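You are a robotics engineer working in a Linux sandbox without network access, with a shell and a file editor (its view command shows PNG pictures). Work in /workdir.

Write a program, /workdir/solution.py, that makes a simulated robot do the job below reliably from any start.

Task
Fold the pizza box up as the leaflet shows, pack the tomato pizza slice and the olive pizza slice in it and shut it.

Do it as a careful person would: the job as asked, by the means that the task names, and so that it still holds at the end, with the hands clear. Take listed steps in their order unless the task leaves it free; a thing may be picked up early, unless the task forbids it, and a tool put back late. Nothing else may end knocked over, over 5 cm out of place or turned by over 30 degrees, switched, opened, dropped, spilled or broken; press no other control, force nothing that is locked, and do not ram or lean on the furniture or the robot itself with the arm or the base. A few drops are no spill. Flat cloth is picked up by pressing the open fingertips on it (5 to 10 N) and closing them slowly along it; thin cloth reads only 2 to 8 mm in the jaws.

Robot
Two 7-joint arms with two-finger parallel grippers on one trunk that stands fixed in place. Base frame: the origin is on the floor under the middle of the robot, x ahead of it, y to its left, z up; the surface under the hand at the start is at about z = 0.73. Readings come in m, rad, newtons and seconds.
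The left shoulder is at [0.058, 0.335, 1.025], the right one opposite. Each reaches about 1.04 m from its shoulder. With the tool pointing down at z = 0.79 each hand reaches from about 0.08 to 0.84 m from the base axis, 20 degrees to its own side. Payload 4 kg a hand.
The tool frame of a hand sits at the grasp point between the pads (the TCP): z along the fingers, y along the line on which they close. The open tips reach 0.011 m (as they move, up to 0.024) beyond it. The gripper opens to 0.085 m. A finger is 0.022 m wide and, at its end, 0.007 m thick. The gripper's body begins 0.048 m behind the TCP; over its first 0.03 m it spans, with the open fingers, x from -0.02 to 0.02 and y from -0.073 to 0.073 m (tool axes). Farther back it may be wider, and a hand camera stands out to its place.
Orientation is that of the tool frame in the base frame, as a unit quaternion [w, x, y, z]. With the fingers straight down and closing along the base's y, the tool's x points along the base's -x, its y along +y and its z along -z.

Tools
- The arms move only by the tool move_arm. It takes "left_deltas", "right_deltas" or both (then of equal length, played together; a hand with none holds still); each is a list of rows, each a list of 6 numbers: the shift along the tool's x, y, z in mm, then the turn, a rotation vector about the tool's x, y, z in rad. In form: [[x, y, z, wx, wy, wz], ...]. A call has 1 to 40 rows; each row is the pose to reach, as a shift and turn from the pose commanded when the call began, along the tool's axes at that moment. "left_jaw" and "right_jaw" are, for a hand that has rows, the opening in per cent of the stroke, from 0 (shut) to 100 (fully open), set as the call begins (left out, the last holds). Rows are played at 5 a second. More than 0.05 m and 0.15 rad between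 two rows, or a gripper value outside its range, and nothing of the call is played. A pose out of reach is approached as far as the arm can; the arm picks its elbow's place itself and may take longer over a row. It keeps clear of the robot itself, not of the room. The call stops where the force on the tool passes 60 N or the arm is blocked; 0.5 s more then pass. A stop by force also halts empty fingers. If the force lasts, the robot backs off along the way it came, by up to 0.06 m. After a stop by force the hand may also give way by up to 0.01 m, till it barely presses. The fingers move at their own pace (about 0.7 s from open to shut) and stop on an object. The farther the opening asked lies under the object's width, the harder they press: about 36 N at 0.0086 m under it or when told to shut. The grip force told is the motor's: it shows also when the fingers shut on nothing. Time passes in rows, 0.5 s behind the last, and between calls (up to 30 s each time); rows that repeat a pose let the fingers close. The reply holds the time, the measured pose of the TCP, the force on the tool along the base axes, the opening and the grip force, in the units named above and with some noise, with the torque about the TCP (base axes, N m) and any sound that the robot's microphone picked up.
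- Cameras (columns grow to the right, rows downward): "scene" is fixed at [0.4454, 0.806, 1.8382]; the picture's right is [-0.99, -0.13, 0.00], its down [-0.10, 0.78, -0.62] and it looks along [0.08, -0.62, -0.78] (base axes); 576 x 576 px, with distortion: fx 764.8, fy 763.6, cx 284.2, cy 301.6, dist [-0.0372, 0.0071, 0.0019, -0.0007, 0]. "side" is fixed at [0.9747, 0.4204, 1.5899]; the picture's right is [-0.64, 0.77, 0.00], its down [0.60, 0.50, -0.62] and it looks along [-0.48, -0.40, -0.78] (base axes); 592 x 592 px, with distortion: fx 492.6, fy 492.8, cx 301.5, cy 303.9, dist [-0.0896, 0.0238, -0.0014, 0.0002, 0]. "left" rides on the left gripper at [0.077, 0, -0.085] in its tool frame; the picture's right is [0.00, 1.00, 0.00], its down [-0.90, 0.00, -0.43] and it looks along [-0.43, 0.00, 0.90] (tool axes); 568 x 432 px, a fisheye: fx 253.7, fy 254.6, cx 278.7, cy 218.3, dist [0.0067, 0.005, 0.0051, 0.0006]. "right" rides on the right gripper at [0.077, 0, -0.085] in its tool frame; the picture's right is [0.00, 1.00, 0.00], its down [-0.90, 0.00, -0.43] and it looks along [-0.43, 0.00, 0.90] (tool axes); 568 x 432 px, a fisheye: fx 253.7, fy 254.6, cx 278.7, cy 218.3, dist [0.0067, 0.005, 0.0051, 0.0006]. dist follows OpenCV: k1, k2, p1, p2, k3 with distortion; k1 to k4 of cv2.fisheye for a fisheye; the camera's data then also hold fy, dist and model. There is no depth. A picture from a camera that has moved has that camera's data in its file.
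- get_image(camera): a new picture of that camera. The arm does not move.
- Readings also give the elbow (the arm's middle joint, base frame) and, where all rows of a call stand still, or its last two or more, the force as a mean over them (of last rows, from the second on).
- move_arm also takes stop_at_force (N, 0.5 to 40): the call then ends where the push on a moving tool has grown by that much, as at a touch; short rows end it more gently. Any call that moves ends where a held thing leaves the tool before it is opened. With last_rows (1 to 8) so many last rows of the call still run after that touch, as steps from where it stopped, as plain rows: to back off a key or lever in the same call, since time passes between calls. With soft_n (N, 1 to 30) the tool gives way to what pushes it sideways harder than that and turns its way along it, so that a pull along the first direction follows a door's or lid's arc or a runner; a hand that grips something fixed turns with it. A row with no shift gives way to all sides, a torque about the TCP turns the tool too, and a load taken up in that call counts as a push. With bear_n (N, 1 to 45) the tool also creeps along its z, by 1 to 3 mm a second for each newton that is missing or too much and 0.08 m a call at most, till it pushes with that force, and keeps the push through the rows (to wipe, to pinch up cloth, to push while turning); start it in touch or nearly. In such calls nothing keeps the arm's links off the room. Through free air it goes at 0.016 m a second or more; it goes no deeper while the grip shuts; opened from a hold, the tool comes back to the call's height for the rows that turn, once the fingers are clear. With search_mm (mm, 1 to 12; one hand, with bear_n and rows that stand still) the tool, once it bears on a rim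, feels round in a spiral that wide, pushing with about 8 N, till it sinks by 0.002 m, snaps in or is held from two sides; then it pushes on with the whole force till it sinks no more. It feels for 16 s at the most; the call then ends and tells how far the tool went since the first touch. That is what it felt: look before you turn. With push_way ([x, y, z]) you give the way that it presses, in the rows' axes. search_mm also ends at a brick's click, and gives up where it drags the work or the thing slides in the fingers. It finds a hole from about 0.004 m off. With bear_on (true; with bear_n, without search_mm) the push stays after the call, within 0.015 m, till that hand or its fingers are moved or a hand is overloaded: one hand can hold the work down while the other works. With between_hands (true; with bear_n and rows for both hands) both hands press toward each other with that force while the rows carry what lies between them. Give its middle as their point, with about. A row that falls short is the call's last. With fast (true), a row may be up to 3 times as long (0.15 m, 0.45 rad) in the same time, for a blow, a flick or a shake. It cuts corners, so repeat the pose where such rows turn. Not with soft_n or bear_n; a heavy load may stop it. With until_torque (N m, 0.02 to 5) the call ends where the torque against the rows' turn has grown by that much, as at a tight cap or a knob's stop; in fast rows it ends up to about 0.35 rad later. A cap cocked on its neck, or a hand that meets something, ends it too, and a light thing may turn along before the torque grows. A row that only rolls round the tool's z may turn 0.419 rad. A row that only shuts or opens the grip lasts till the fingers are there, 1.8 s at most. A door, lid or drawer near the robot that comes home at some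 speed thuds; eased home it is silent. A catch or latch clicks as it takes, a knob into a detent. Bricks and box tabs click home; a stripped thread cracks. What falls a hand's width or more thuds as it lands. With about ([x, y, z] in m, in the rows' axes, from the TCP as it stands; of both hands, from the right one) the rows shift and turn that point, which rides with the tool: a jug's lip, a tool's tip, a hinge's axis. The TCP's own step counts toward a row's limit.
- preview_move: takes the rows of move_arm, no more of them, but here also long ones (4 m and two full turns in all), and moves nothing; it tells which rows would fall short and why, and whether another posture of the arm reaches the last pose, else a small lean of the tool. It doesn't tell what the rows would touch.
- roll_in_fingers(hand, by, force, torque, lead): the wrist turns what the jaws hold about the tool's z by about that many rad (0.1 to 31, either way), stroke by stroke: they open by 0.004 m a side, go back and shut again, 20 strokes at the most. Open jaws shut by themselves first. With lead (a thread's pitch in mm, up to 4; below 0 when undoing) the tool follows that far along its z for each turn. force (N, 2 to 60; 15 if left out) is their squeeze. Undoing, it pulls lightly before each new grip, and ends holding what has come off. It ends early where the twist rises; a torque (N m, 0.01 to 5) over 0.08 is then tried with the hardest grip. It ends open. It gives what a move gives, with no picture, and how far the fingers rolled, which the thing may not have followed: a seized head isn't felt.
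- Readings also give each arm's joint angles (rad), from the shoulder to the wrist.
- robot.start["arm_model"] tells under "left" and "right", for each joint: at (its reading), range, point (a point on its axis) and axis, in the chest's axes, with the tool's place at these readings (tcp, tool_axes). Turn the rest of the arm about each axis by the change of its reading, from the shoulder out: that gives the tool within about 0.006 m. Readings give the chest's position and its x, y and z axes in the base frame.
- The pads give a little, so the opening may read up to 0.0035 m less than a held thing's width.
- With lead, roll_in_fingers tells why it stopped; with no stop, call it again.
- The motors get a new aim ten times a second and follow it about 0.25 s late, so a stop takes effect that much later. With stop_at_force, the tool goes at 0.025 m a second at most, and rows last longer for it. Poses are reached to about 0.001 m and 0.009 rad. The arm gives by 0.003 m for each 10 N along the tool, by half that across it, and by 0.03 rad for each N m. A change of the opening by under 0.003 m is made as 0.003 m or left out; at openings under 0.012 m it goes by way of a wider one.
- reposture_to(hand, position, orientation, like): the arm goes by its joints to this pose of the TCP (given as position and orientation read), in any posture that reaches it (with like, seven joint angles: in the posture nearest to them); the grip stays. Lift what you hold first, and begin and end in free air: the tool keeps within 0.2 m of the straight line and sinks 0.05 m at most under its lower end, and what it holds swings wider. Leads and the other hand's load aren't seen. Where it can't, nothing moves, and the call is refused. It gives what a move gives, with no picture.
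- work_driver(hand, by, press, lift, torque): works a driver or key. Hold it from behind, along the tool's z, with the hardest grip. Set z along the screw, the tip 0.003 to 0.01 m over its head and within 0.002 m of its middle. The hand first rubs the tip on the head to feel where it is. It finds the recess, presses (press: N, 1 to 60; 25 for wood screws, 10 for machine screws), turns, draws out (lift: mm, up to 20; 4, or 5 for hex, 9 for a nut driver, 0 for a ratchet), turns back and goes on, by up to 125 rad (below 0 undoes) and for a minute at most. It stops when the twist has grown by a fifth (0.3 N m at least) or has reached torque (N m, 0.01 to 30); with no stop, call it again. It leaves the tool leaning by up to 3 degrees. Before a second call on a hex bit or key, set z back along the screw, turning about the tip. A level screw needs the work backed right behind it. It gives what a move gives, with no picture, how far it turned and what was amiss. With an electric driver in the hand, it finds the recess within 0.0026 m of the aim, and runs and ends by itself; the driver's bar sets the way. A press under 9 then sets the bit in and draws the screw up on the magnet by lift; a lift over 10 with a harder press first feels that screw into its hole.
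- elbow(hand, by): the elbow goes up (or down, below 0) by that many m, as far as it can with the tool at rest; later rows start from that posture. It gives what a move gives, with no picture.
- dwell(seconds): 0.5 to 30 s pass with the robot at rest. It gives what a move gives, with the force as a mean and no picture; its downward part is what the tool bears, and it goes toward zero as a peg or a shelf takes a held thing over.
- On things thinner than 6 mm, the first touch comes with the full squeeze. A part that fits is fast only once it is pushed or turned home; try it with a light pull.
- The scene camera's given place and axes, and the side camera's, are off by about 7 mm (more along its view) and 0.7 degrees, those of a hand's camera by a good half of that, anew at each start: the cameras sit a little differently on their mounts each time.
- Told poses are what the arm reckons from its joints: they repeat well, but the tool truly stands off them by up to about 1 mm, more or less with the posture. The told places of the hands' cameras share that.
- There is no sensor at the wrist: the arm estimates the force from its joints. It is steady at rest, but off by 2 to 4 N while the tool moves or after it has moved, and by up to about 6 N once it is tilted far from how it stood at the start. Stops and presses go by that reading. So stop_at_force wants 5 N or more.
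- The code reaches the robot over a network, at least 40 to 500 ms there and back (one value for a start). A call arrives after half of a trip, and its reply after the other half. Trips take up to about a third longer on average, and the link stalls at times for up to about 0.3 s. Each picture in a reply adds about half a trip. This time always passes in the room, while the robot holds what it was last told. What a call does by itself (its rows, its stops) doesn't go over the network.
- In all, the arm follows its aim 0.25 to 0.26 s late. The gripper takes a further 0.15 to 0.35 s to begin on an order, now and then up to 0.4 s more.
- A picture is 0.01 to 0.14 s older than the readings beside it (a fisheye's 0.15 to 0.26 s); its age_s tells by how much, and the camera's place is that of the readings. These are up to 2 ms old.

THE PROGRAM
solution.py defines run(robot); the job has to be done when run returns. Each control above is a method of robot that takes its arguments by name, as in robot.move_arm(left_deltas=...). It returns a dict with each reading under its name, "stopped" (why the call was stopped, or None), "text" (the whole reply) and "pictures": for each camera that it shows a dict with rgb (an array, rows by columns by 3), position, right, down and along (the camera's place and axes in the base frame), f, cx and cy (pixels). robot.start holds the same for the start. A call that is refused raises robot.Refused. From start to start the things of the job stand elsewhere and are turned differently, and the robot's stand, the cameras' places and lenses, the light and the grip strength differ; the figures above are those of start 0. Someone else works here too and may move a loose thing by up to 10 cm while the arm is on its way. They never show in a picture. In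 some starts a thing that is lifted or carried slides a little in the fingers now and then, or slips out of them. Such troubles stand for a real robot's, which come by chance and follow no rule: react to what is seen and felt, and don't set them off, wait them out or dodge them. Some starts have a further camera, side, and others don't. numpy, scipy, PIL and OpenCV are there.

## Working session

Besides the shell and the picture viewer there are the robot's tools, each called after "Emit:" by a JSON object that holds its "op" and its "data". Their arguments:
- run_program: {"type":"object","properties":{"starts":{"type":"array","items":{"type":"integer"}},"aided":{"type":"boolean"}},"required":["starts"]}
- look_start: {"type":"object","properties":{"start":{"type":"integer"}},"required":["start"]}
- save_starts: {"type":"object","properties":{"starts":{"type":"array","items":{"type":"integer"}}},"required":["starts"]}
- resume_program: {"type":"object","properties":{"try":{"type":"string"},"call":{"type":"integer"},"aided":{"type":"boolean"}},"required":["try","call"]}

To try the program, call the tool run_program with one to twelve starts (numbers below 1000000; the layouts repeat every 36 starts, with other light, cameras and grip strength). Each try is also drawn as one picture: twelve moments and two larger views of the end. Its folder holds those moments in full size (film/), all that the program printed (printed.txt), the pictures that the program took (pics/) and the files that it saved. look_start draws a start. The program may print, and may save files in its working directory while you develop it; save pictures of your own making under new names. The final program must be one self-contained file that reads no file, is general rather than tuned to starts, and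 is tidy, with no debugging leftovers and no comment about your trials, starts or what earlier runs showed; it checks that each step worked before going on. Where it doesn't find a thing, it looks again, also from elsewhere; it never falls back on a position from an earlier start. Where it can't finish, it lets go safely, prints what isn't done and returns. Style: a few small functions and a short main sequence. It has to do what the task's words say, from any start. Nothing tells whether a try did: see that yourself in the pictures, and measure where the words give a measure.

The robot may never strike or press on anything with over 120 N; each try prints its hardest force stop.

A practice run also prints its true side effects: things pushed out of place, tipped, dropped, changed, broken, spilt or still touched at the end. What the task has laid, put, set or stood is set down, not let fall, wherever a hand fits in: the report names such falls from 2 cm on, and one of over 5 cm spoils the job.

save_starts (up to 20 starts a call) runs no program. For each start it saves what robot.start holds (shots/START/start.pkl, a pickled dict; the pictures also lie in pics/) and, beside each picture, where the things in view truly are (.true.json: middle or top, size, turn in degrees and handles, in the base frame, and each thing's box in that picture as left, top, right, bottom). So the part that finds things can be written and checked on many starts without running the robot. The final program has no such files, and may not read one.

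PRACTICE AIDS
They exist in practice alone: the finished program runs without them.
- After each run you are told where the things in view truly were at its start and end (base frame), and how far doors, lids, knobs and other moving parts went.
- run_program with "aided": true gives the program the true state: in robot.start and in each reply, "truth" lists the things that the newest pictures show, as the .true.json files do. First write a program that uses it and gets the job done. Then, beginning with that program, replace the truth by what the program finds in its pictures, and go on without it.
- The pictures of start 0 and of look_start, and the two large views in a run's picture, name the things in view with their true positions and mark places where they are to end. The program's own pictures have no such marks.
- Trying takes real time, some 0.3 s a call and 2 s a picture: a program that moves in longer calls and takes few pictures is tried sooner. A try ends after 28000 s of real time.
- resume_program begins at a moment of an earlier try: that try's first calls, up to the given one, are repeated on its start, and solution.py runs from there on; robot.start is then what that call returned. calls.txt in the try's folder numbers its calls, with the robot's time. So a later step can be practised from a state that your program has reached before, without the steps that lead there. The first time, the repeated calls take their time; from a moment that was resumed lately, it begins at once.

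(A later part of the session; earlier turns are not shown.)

View /workdir/w/m_scene_0.png

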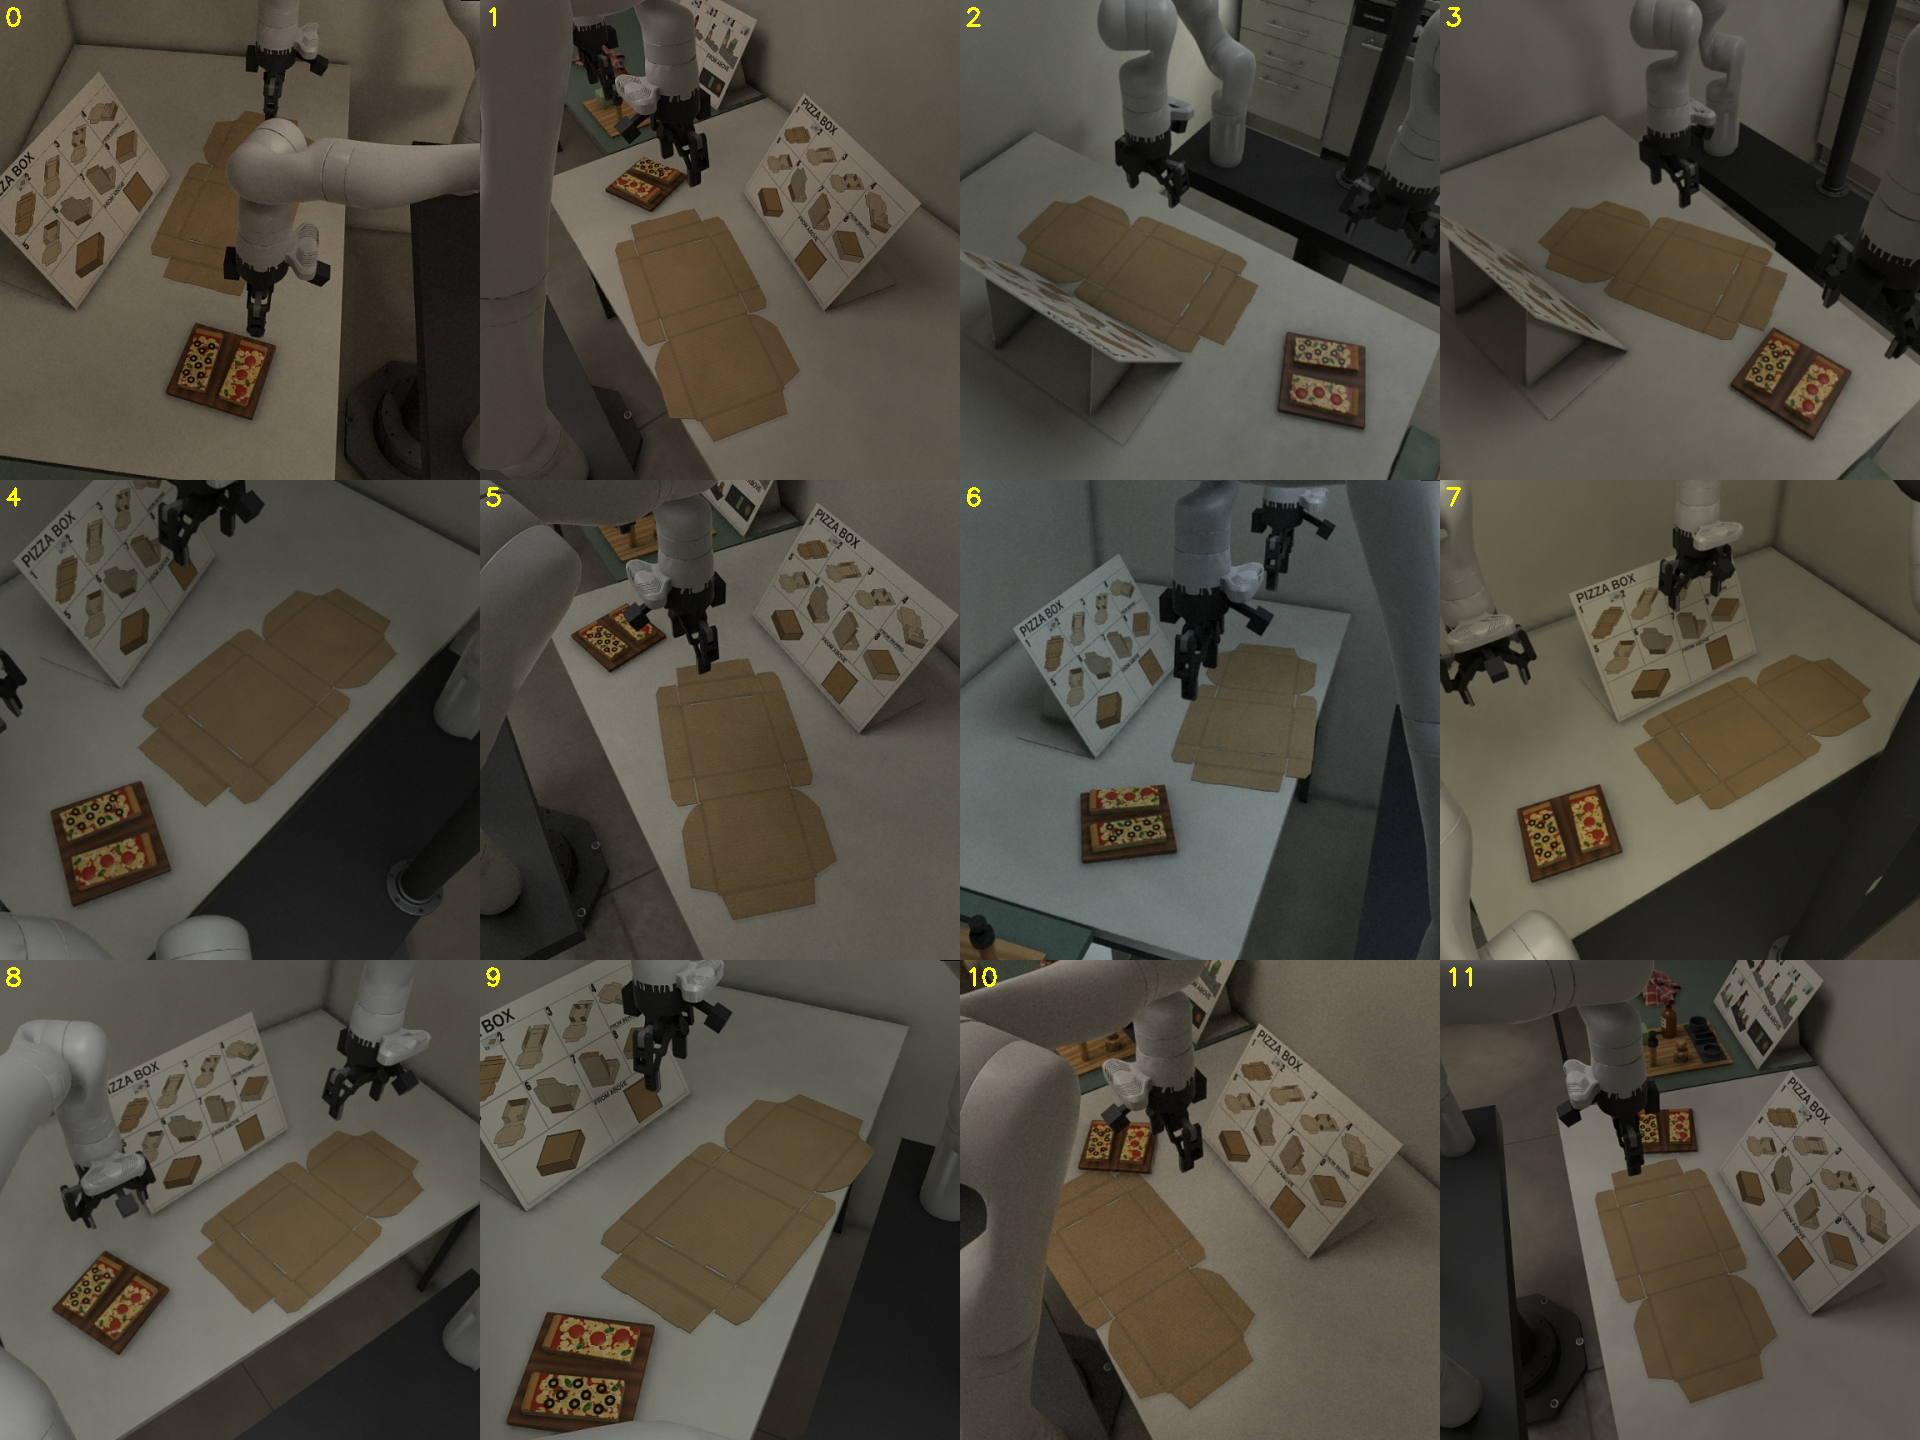

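View /workdir/w/m_scene_2.png

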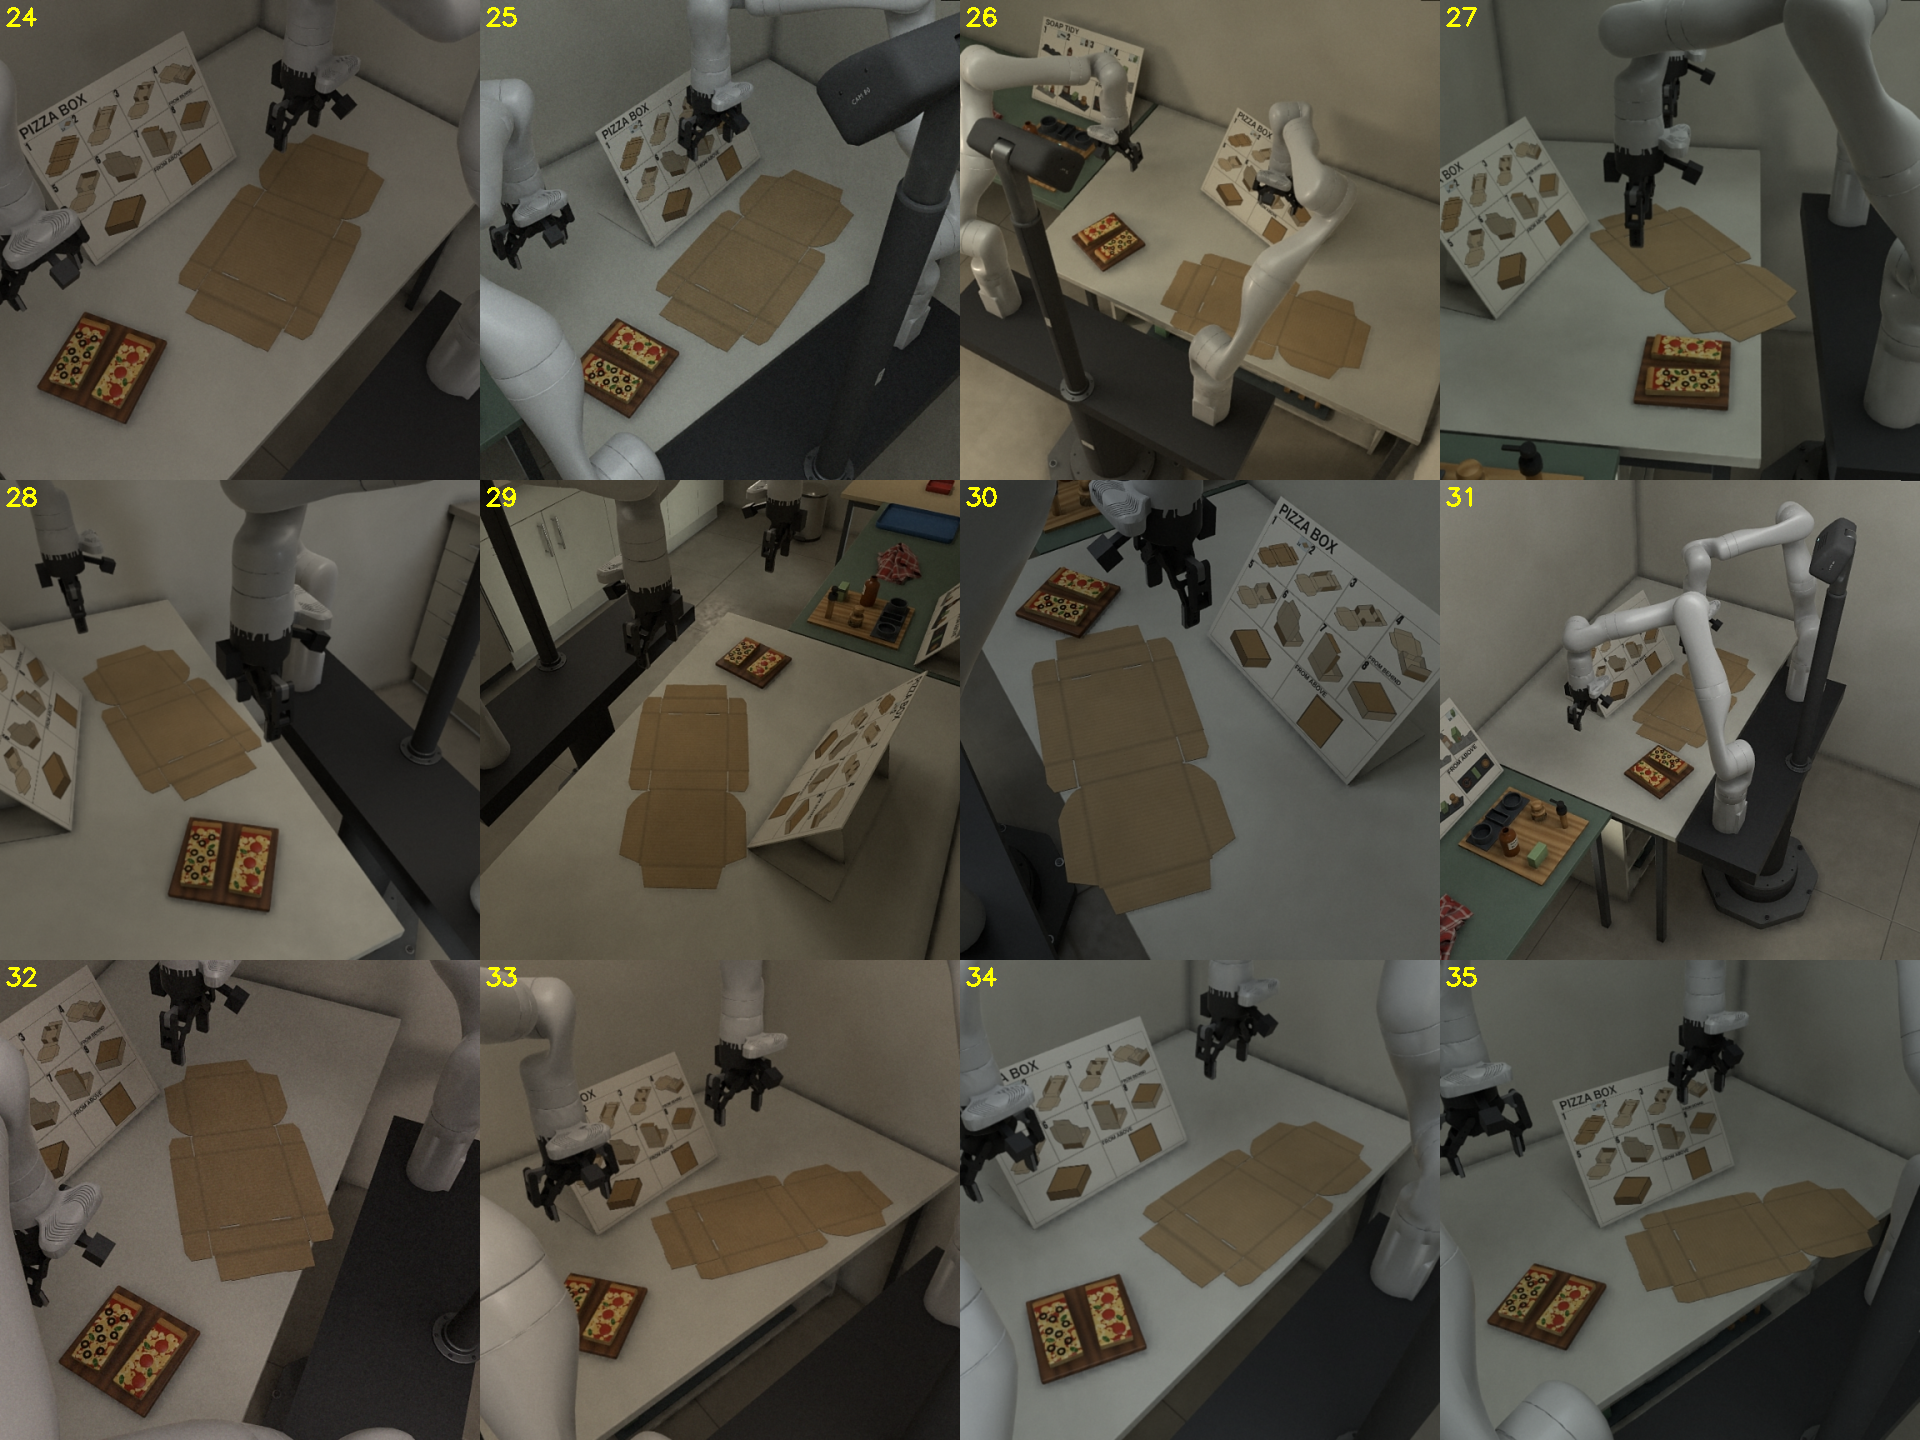

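```bash
cd /workdir; cat > solution.py <<'E'
import numpy as np, cv2
from scipy.spatial.transform import Rotation as Rot

def pose(r, h):
    q = r[h+'_orientation']
    return np.array(r[h+'_position']), Rot.from_quat([q[1],q[2],q[3],q[0]]).as_matrix()

def go(robot, st, h, p, R, jaw=None):
    p0,R0 = pose(st,h)
    d = R0.T@(np.array(p)-p0); w = Rot.from_matrix(R0.T@R).as_rotvec()
    n = int(max(np.linalg.norm(d)/0.04, np.linalg.norm(w)/0.12))+1
    rows=[[*(d*1000*(i+1)/n), *(w*(i+1)/n)] for i in range(n)]
    kw={h+'_deltas':rows}
    if jaw is not None: kw[h+'_jaw']=jaw
    r=robot.move_arm(**kw)
    print(r['text'], list(r.keys()), list(r['pictures'].keys()))
    return r

def run(robot):
    st=robot.start
    D=np.diag([-1.,1,-1])
    st=go(robot,st,'left',[0.4,0.45,1.05],D)
    for p,t,j in [([0.62,-0.15,1.02],-0.45,100),([0.70,-0.12,1.03],-0.45,100),([0.70,-0.22,1.03],-0.45,100),([0.66,-0.12,0.93],-0.45,100),([0.66,-0.22,0.93],-0.45,0)]:
        st=go(robot,st,'right',p,Rot.from_rotvec([0,t,0]).as_matrix()@D,j)
        robot.get_image(camera='right')
    for p in [[0.6,-0.1,0.88],[0.57,-0.27,0.88],[0.55,-0.42,0.88],[0.6,-0.02,0.82]]:
        st=go(robot,st,'right',p,Rot.from_rotvec([0,0.3,0]).as_matrix()@D,100)
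        r=robot.get_image(camera='right')
    print(r['text'], r.keys())
    robot.get_image(camera='scene')
    robot.get_image(camera='side')
E
```

```text
(no output)
```

Emit:
{"op": "run_program", "data": {"starts": [0], "aided": true}}

```text
start 0: the program ran to its end; ended at 24 s after 21 calls; force stops 0; side effects: none; picture: runs/003_start0/film.png
truly, at the start (base frame, m): pizza box middle [0.588, -0.156, 0.731], turned 171.0 degrees; tomato pizza slice middle [0.506, 0.24, 0.75], turned 77.0 degrees; pizza box inside top [0.588, -0.157, 0.732], turned 171.0 degrees; olive pizza slice middle [0.59, 0.225, 0.75], turned 82.0 degrees; serving board middle [0.548, 0.232, 0.736], turned -11.0 degrees; pizza box right side middle [0.473, -0.137, 0.731], turned to 0.0 degrees (shut 90.0, open 0.0); pizza box right back ear middle [0.454, -0.256, 0.731], turned to 0.0 degrees (shut 90.0, open 0.0); pizza box back wall middle [0.569, -0.275, 0.731], turned to -0.0 degrees (shut 90.0, open 0.0); pizza box right front ear middle [0.493, -0.018, 0.731], turned to -0.0 degrees (shut 90.0, open 0.0); pizza box right lid wing middle [0.443, -0.377, 0.731], turned to 0.0 degrees (shut 90.0, open 0.0); pizza box front wall middle [0.608, -0.037, 0.731], turned to -0.0 degrees (shut 90.0, open 0.0); pizza box lid middle [0.55, -0.391, 0.731], turned to 0.0 degrees (shut 90.0, open 0.0); pizza box left side middle [0.704, -0.175, 0.731], turned to 0.0 degrees (shut 90.0, open 0.0); pizza box left back ear middle [0.684, -0.293, 0.731], turned to 0.0 degrees (shut 90.0, open 0.0); pizza box wall top middle [0.612, -0.009, 0.731], turned to -0.0 degrees (shut 90.0, open 0.0); pizza box inner wall middle [0.617, 0.019, 0.731], turned to -0.0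 degrees (shut 90.0, open 0.0)
truly, at the end (base frame, m): pizza box middle [0.588, -0.156, 0.731], turned 171.0 degrees; tomato pizza slice middle [0.506, 0.24, 0.75], turned 77.0 degrees; pizza box inside top [0.588, -0.157, 0.732], turned 171.0 degrees; olive pizza slice middle [0.59, 0.225, 0.75], turned 82.0 degrees; pizza box wall top middle [0.612, -0.009, 0.731], turned to -0.0 degrees (shut 90.0, open 0.0); pizza box front wall middle [0.608, -0.037, 0.731], turned to -0.0 degrees (shut 90.0, open 0.0); pizza box inner wall middle [0.617, 0.019, 0.731], turned to -0.0 degrees (shut 90.0, open 0.0); pizza box right front ear middle [0.493, -0.018, 0.731], turned to -0.0 degrees (shut 90.0, open 0.0); pizza box left front ear middle [0.723, -0.055, 0.731], turned to -0.0 degrees (shut 90.0, open 0.0); pizza box right side middle [0.473, -0.137, 0.731], turned to 0.0 degrees (shut 90.0, open 0.0); pizza box left side middle [0.704, -0.175, 0.731], turned to 0.0 degrees (shut 90.0, open 0.0); serving board middle [0.548, 0.232, 0.736], turned -11.0 degrees; pizza box back wall middle [0.569, -0.275, 0.731], turned to -0.0 degrees (shut 90.0, open 0.0); pizza box right back ear middle [0.454, -0.256, 0.731], turned to 0.0 degrees (shut 90.0, open 0.0); pizza box leaflet middle [0.899, -0.091, 0.863], turned -106.0 degrees; pizza box left back ear middle [0.684, -0.293, 0.731], turned to 0.0 degrees (shut 90.0, open 0.0)
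truly, parts that move: pizza box right side turns from 90 (shut) to 0 (open) degrees: 0 at the start, 0 to 0 on the way, 0 at the end; pizza box right back ear turns from 90 (shut) to 0 (open) degrees: 0 at the start, 0 to 0 on the way, 0 at the end; pizza box back wall turns from 90 (shut) to 0 (open) degrees: -0 at the start, -0 to -0 on the way, -0 at the end; pizza box right front ear turns from 90 (shut) to 0 (open) degrees: -0 at the start, -0 to -0 on the way, -0 at the end; pizza box right lid wing turns from 90 (shut) to 0 (open) degrees: 0 at the start, 0 to 0 on the way, 0 at the end; pizza box front wall turns from 90 (shut) to 0 (open) degrees: -0 at the start, -0 to -0 on the way, -0 at the end; pizza box lid turns from 90 (shut) to 0 (open) degrees: 0 at the start, 0 to 0 on the way, 0 at the end; pizza box left side turns from 90 (shut) to 0 (open) degrees: 0 at the start, 0 to 0 on the way, 0 at the end
tion: [0.0, 0.0, 1.0, 0.0]
left_contact_force: [-0.2, 0.0, 1.2]
left_moment: [-0.08, -0.15, -0.1]
left_gripper_width: 0.0851
left_grasp_force: 0.1
left_joint angles: [-1.293, 0.389, -1.318, 1.672, 0.384, 1.382, 3.061]
left_elbow: [0.092, 0.481, 1.4158]
right_position: [0.5492, -0.421, 0.8812]
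right_orientation: [-0.149, 0.0, 0.989, 0.0]
right_contact_force: [-1.4, 0.9, -0.1]
right_moment: [-0.06, -0.11, -0.12]
right_gripper_width: 0.0851
right_grasp_force: 0.1
right_joint angles: [-0.522, 0.96, -0.82, 1.194, 0.602, 1.546, 2.882]
right_elbow: [0.3531, -0.507, 1.2701]
right joints allow a turn about the tool's z of: [6.283, -0.349]
chest position: [-0.0001, 0.0001, 1.0249]
chest axes: [[1.0, 0.0, 0.0], [0.0, 1.0, 0.0], [0.0, 0.0, 1.0]] ['stopped', 'text', 't', 'left_position', 'left_orientation', 'left_contact_force', 'left_moment', 'left_gripper_width', 'left_grasp_force', 'left_joint angles', 'left_elbow', 'right_position', 'right_orientation', 'right_contact_force', 'right_moment', 'right_gripper_width', 'right_grasp_force', 'right_joint angles', 'right_elbow', "right joints allow a turn about the tool's z of", 'chest position', 'chest axes', 'truth', 'pictures'] []
t: 22.7
left_position: [0.4, 0.4497, 1.05]
left_orientation: [0.0, 0.0, 1.0, 0.0]
left_contact_force: [0.2, -0.1, 1.0]
left_moment: [-0.07, -0.09, -0.07]
left_gripper_width: 0.0851
left_grasp_force: 0.1
left_joint angles: [-1.295, 0.389, -1.318, 1.672, 0.384, 1.382, 3.061]
left_elbow: [0.092, 0.481, 1.4158]
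right_position: [0.6007, -0.0195, 0.8183]
right_orientation: [-0.15, 0.0, 0.989, -0.003]
right_contact_force: [0.0, -1.2, 0.6]
right_moment: [0.05, 0.13, -0.27]
right_gripper_width: 0.0851
right_grasp_force: 0.1
right_joint angles: [0.316, 1.297, -0.737, 0.503, 0.531, 1.709, 2.491]
right_elbow: [0.446, -0.211, 1.143]
right joints allow a turn about the tool's z of: [5.76, -0.524]
chest position: [-0.0001, 0.0002, 1.0249]
chest axes: [[1.0, 0.0002, 0.0], [-0.0002, 1.0, 0.0], [0.0, 0.0, 1.0]] ['stopped', 'text', 't', 'left_position', 'left_orientation', 'left_contact_force', 'left_moment', 'left_gripper_width', 'left_grasp_force', 'left_joint angles', 'left_elbow', 'right_position', 'right_orientation', 'right_contact_force', 'right_moment', 'right_gripper_width', 'right_grasp_force', 'right_joint angles', 'right_elbow', "right joints allow a turn about the tool's z of", 'chest position', 'chest axes', 'truth', 'pictures'] []
taken dict_keys(['stopped', 'text', 'taken', 'truth', 'pictures'])
```

```bash
cd /workdir; ls -R runs/003_start0; cat runs/003_start0/calls.txt; cat > w/lib.py <<'E'
import json,pickle,glob,numpy as np,cv2
def loadpic(path):
    c=json.load(open(path.replace('.png','.json')))
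    c={k:(np.array(v) if isinstance(v,list) else v) for k,v in c.items()}
    c['rgb']=cv2.imread(path)[:,:,::-1].copy()
    return c
def project(c,P):
    P=np.asarray(P,float)-c['position']
    x,y,z=P@c['right'],P@c['down'],P@c['along']
    d=c.get('dist',np.zeros(5))
    if c.get('model')=='fisheye':
        r=np.hypot(x,y)+1e-12; th=np.arctan2(r,z); t2=th*th
        s=th*(1+t2*(d[0]+t2*(d[1]+t2*(d[2]+t2*d[3]))))/r
        u,v=x*s,y*s
    else:
        a,b=x/z,y/z; r2=a*a+b*b; k=1+r2*(d[0]+r2*(d[1]+r2*d[4]))
        u=a*k+2*d[2]*a*b+d[3]*(r2+2*a*a); v=b*k+d[2]*(r2+2*b*b)+2*d[3]*a*b
    return np.stack([c['f']*u+c['cx'],c.get('fy',c['f'])*v+c['cy']],-1)
def ortho(c,o,ex,ey,w,h,res):
    u,v=np.meshgrid((np.arange(int(w/res))+.5)*res-w/2,(np.arange(int(h/res))+.5)*res-h/2)
    P=np.array(o)+u[...,None]*np.array(ex)+v[...,None]*np.array(ey)
    m=project(c,P).astype(np.float32)
    return cv2.remap(c['rgb'],m[...,0],m[...,1],cv2.INTER_CUBIC)
def save(p,im,gain=1.0):
    cv2.imwrite(p,np.clip(im[:,:,::-1].astype(float)*gain,0,255).astype(np.uint8))
E
python3 - <<'E'
import sys; sys.path.insert(0,'w')
from lib import *
fs=sorted(glob.glob('runs/003_start0/pics/*right.png'))
print(fs)
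ims=[loadpic(f)['rgb'] for f in fs][-9:]
save('w/a.png',np.vstack([np.hstack(ims[i*3:i*3+3]) for i in range(3)]),1.6)
for f in glob.glob('runs/003_start0/pics/*.true.json')[:30]:
    for t in json.load(open(f))['things']:
        if 'leaflet' in t['name']: print(t)
E
```

```text
runs/003_start0:
calls.txt
film
film.png
pics
printed.txt
solution.py

runs/003_start0/film:
00_0s.png
01_6s.png
02_6s.png
03_12s.png
04_12s.png
05_17s.png
06_17s.png
07_23s.png
08_23s.png
09_23s.png
10_23s.png
11_24s.png

runs/003_start0/pics:
000_left.json
000_left.png
000_right.json
000_right.png
000_scene.json
000_scene.png
000_side.json
000_side.png
003_right.json
003_right.png
006_right.json
006_right.png
008_right.json
008_right.png
010_right.json
010_right.png
013_right.json
013_right.png
015_right.json
015_right.png
017_right.json
017_right.png
020_right.json
020_right.png
023_right.json
023_right.png
024_scene.json
024_scene.png
025_side.json
025_side.png
1 2.2 s move_arm
2 3.8 s move_arm
3 4.0 s get_image
4 5.8 s move_arm
5 6.0 s get_image
6 7.6 s move_arm
7 7.9 s get_image
8 9.9 s move_arm
9 10.2 s get_image
10 12.2 s move_arm
11 12.5 s get_image
12 15.0 s move_arm
13 15.2 s get_image
14 17.2 s move_arm
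15 17.4 s get_image
16 19.2 s move_arm
17 19.5 s get_image
18 22.7 s move_arm
19 23.0 s get_image
20 23.4 s get_image
21 23.8 s get_image
['runs/003_start0/pics/000_right.png', 'runs/003_start0/pics/003_right.png', 'runs/003_start0/pics/006_right.png', 'runs/003_start0/pics/008_right.png', 'runs/003_start0/pics/010_right.png', 'runs/003_start0/pics/013_right.png', 'runs/003_start0/pics/015_right.png', 'runs/003_start0/pics/017_right.png', 'runs/003_start0/pics/020_right.png', 'runs/003_start0/pics/023_right.png']
```

View /workdir/w/a.png

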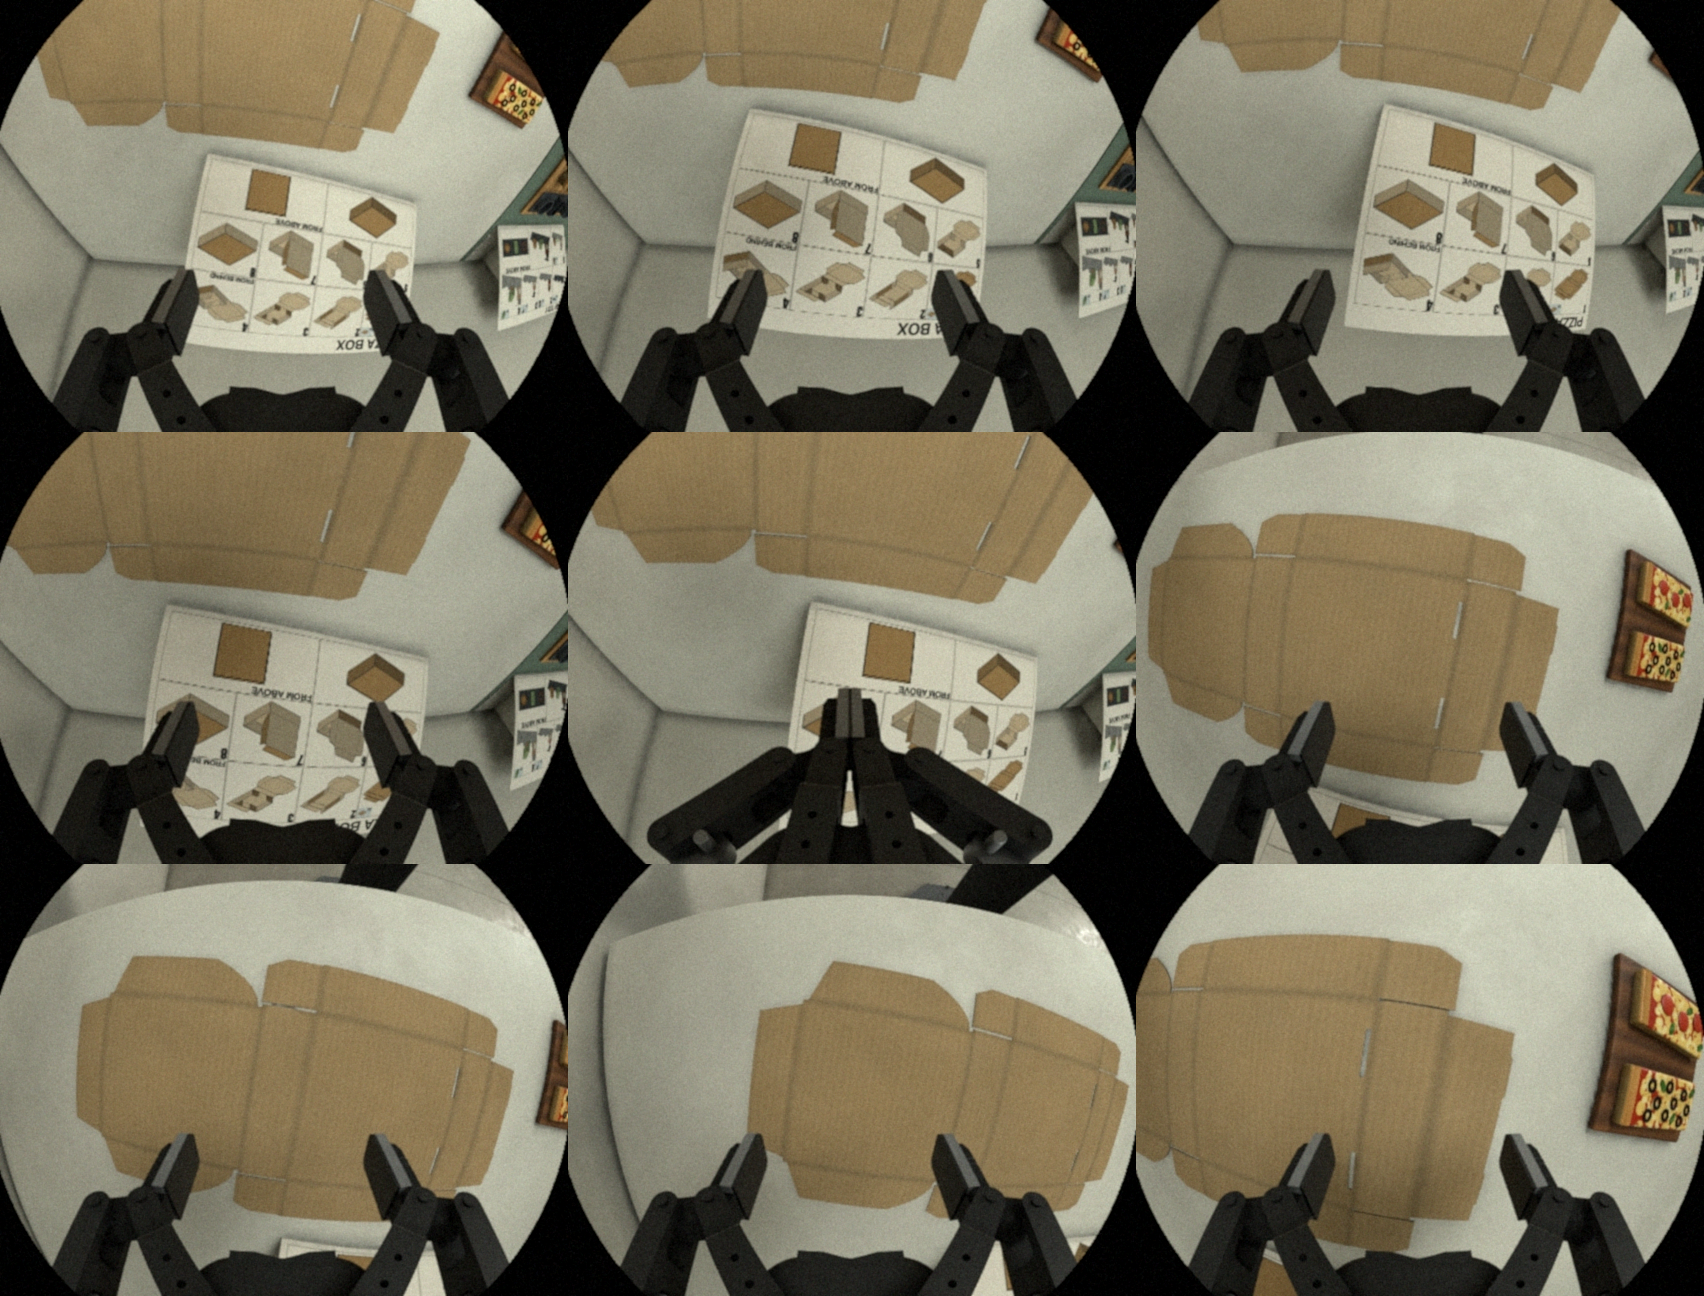

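```bash
cd /workdir; python3 - <<'E'
import sys; sys.path.insert(0,'w')
from lib import *
# triangulate leaflet corners from scene and side pictures
def ray(c,uv):
    K=np.array([[c['f'],0,c['cx']],[0,c['fy'],c['cy']],[0,0,1]])
    p=np.array([[uv]],float)
    q=(cv2.fisheye.undistortPoints(p,K,c['dist']) if c['model']=='fisheye' else cv2.undistortPoints(p,K,c['dist']))[0,0]
    d=c['right']*q[0]+c['down']*q[1]+c['along']; return d/np.linalg.norm(d)
def tri(cs,uvs):
    A=np.zeros((3,3));b=np.zeros(3)
    for c,uv in zip(cs,uvs):
        d=ray(c,uv);M=np.eye(3)-np.outer(d,d);A+=M;b+=M@c['position']
    return np.linalg.solve(A,b)
sc=loadpic('shots/0/pics/000_scene.png');sd=loadpic('shots/0/pics/000_side.png')
print(tri([sc,sd],[(121,86),(5,280)]), tri([sc,sd],[(91,371),(218,492)]))
for uv in [(205,210),(91,371)]:
    d=ray(sc,uv); print(sc['position']+d*(0.732-sc['position'][2])/d[2])
E
```

```text
[ 0.88614799 -0.29659559  1.00230197] [0.86310531 0.14252145 0.74990475]
[ 0.74990743 -0.28140555  0.732     ]
[0.86942753 0.12986822 0.732     ]
```

```bash
cd /workdir; python3 - <<'E'
s=open('solution.py').read()
s=s[:s.index('def run')].replace("print(r['text'], list(r.keys()), list(r['pictures'].keys()))","print(r['stopped'],r[h+'_position'],np.round(p,3))")
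s+='''
def run(robot):
    st=robot.start
    D=np.diag([-1.,1,-1])
    st=go(robot,st,'left',[0.4,0.45,1.05],D)
    m=np.array([0.899,-0.091,0.863]); ex=np.array([-0.276,-0.961,0]); up=np.array([0.55,-0.158,0.82]); n=np.cross(ex,up)
    R=Rot.from_rotvec([0,0,-0.28]).as_matrix()@Rot.from_rotvec([0,-0.52,0]).as_matrix()@D
    for v,us in [(0.11,[0.16,0.055,-0.055,-0.16]),(0.02,[-0.16,-0.055,0.055,0.16])]:
        for u in us:
            cam=m+ex*u+up*v+n*0.16
            st=go(robot,st,'right',cam-R@np.array([0.077,0,-0.085]),R,100)
            robot.get_image(camera='right')
'''
open('solution.py','w').write(s)
E
```

```text
(no output)
```

Emit:
{"op": "run_program", "data": {"starts": [0], "aided": true}}

```text
start 0: the program ran to its end; ended at 27 s after 17 calls; force stops 0; side effects: none; picture: runs/004_start0/film.png
truly, at the start (base frame, m): pizza box middle [0.588, -0.156, 0.731], turned 171.0 degrees; tomato pizza slice middle [0.506, 0.24, 0.75], turned 77.0 degrees; pizza box inside top [0.588, -0.157, 0.732], turned 171.0 degrees; olive pizza slice middle [0.59, 0.225, 0.75], turned 82.0 degrees; serving board middle [0.548, 0.232, 0.736], turned -11.0 degrees; pizza box right side middle [0.473, -0.137, 0.731], turned to 0.0 degrees (shut 90.0, open 0.0); pizza box right back ear middle [0.454, -0.256, 0.731], turned to 0.0 degrees (shut 90.0, open 0.0); pizza box back wall middle [0.569, -0.275, 0.731], turned to -0.0 degrees (shut 90.0, open 0.0); pizza box right front ear middle [0.493, -0.018, 0.731], turned to -0.0 degrees (shut 90.0, open 0.0); pizza box right lid wing middle [0.443, -0.377, 0.731], turned to 0.0 degrees (shut 90.0, open 0.0); pizza box front wall middle [0.608, -0.037, 0.731], turned to -0.0 degrees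 (shut 90.0, open 0.0); pizza box lid middle [0.55, -0.391, 0.731], turned to 0.0 degrees (shut 90.0, open 0.0); pizza box left side middle [0.704, -0.175, 0.731], turned to 0.0 degrees (shut 90.0, open 0.0); pizza box left back ear middle [0.684, -0.293, 0.731], turned to 0.0 degrees (shut 90.0, open 0.0); pizza box wall top middle [0.612, -0.009, 0.731], turned to -0.0 degrees (shut 90.0, open 0.0); pizza box inner wall middle [0.617, 0.019, 0.731], turned to -0.0 degrees (shut 90.0, open 0.0)
truly, at the end (base frame, m): pizza box middle [0.588, -0.156, 0.731], turned 171.0 degrees; tomato pizza slice middle [0.506, 0.24, 0.75], turned 77.0 degrees; pizza box inside top [0.588, -0.157, 0.732], turned 171.0 degrees; olive pizza slice middle [0.59, 0.225, 0.75], turned 82.0 degrees; pizza box leaflet middle [0.899, -0.091, 0.863], turned -106.0 degrees; pizza box left side middle [0.704, -0.175, 0.731], turned to 0.0 degrees (shut 90.0, open 0.0); pizza box left back ear middle [0.684, -0.293, 0.731], turned to 0.0 degrees (shut 90.0, open 0.0); pizza box left front ear middle [0.723, -0.055, 0.731], turned to -0.0 degrees (shut 90.0, open 0.0); pizza box left lid wing middle [0.657, -0.412, 0.731], turned to 0.0 degrees (shut 90.0, open 0.0); pizza box back wall middle [0.569, -0.275, 0.731], turned to -0.0 degrees (shut 90.0, open 0.0); bottle pump middle [0.651, 0.57, 0.796], turned 0.0 degrees; pizza box front wall middle [0.608, -0.037, 0.731], turned to -0.0 degrees (shut 90.0, open 0.0); pizza box wall top middle [0.612, -0.009, 0.731], turned to -0.0 degrees (shut 90.0, open 0.0); pizza box lid middle [0.55, -0.391, 0.731], turned to 0.0 degrees (shut 90.0, open 0.0); pizza box inner wall middle [0.617, 0.019, 0.731], turned to -0.0 degrees (shut 90.0, open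 0.0); serving board middle [0.548, 0.232, 0.736], turned -11.0 degrees
truly, parts that move: pizza box right side turns from 90 (shut) to 0 (open) degrees: 0 at the start, 0 to 0 on the way, 0 at the end; pizza box right back ear turns from 90 (shut) to 0 (open) degrees: 0 at the start, 0 to 0 on the way, 0 at the end; pizza box back wall turns from 90 (shut) to 0 (open) degrees: -0 at the start, -0 to -0 on the way, -0 at the end; pizza box right front ear turns from 90 (shut) to 0 (open) degrees: -0 at the start, -0 to -0 on the way, -0 at the end; pizza box right lid wing turns from 90 (shut) to 0 (open) degrees: 0 at the start, 0 to 0 on the way, 0 at the end; pizza box front wall turns from 90 (shut) to 0 (open) degrees: -0 at the start, -0 to -0 on the way, -0 at the end; pizza box lid turns from 90 (shut) to 0 (open) degrees: 0 at the start, 0 to 0 on the way, 0 at the end; pizza box left side turns from 90 (shut) to 0 (open) degrees: 0 at the start, 0 to 0 on the way, 0 at the end
None [0.4, 0.4498, 1.0497] [0.4  0.45 1.05]
None [0.892, -0.2564, 1.0091] [ 0.894 -0.256  1.009]
None [0.8919, -0.2567, 1.0088] [ 0.923 -0.155  1.009]
None [0.8929, -0.2454, 1.0081] [ 0.953 -0.049  1.009]
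None [0.8934, -0.237, 1.0077] [0.982 0.051 1.009]
None [0.8936, -0.2184, 1.0018] [0.933 0.066 0.935]
None [0.8926, -0.2004, 0.9946] [ 0.904 -0.035  0.935]
None [0.8737, -0.141, 0.9356] [ 0.874 -0.141  0.935]
None [0.8447, -0.2409, 0.9348] [ 0.845 -0.242  0.935]
```

```bash
cd /workdir; python3 - <<'E'
import sys; sys.path.insert(0,'w')
from lib import *
fs=sorted(glob.glob('runs/004_start0/pics/*right.png'))
m=np.array([0.899,-0.091,0.863]); ex=np.array([-0.276,-0.961,0]); up=np.array([0.55,-0.158,0.82])
ims=[ortho(loadpic(f),m,ex,-up,0.46,0.34,0.0005) for f in [fs[i] for i in (1,6,7,8)]]
save('w/a.png',np.vstack([np.hstack(ims[i*2:i*2+2]) for i in range(2)]),1.6)
E
```

```text
(no output)
```

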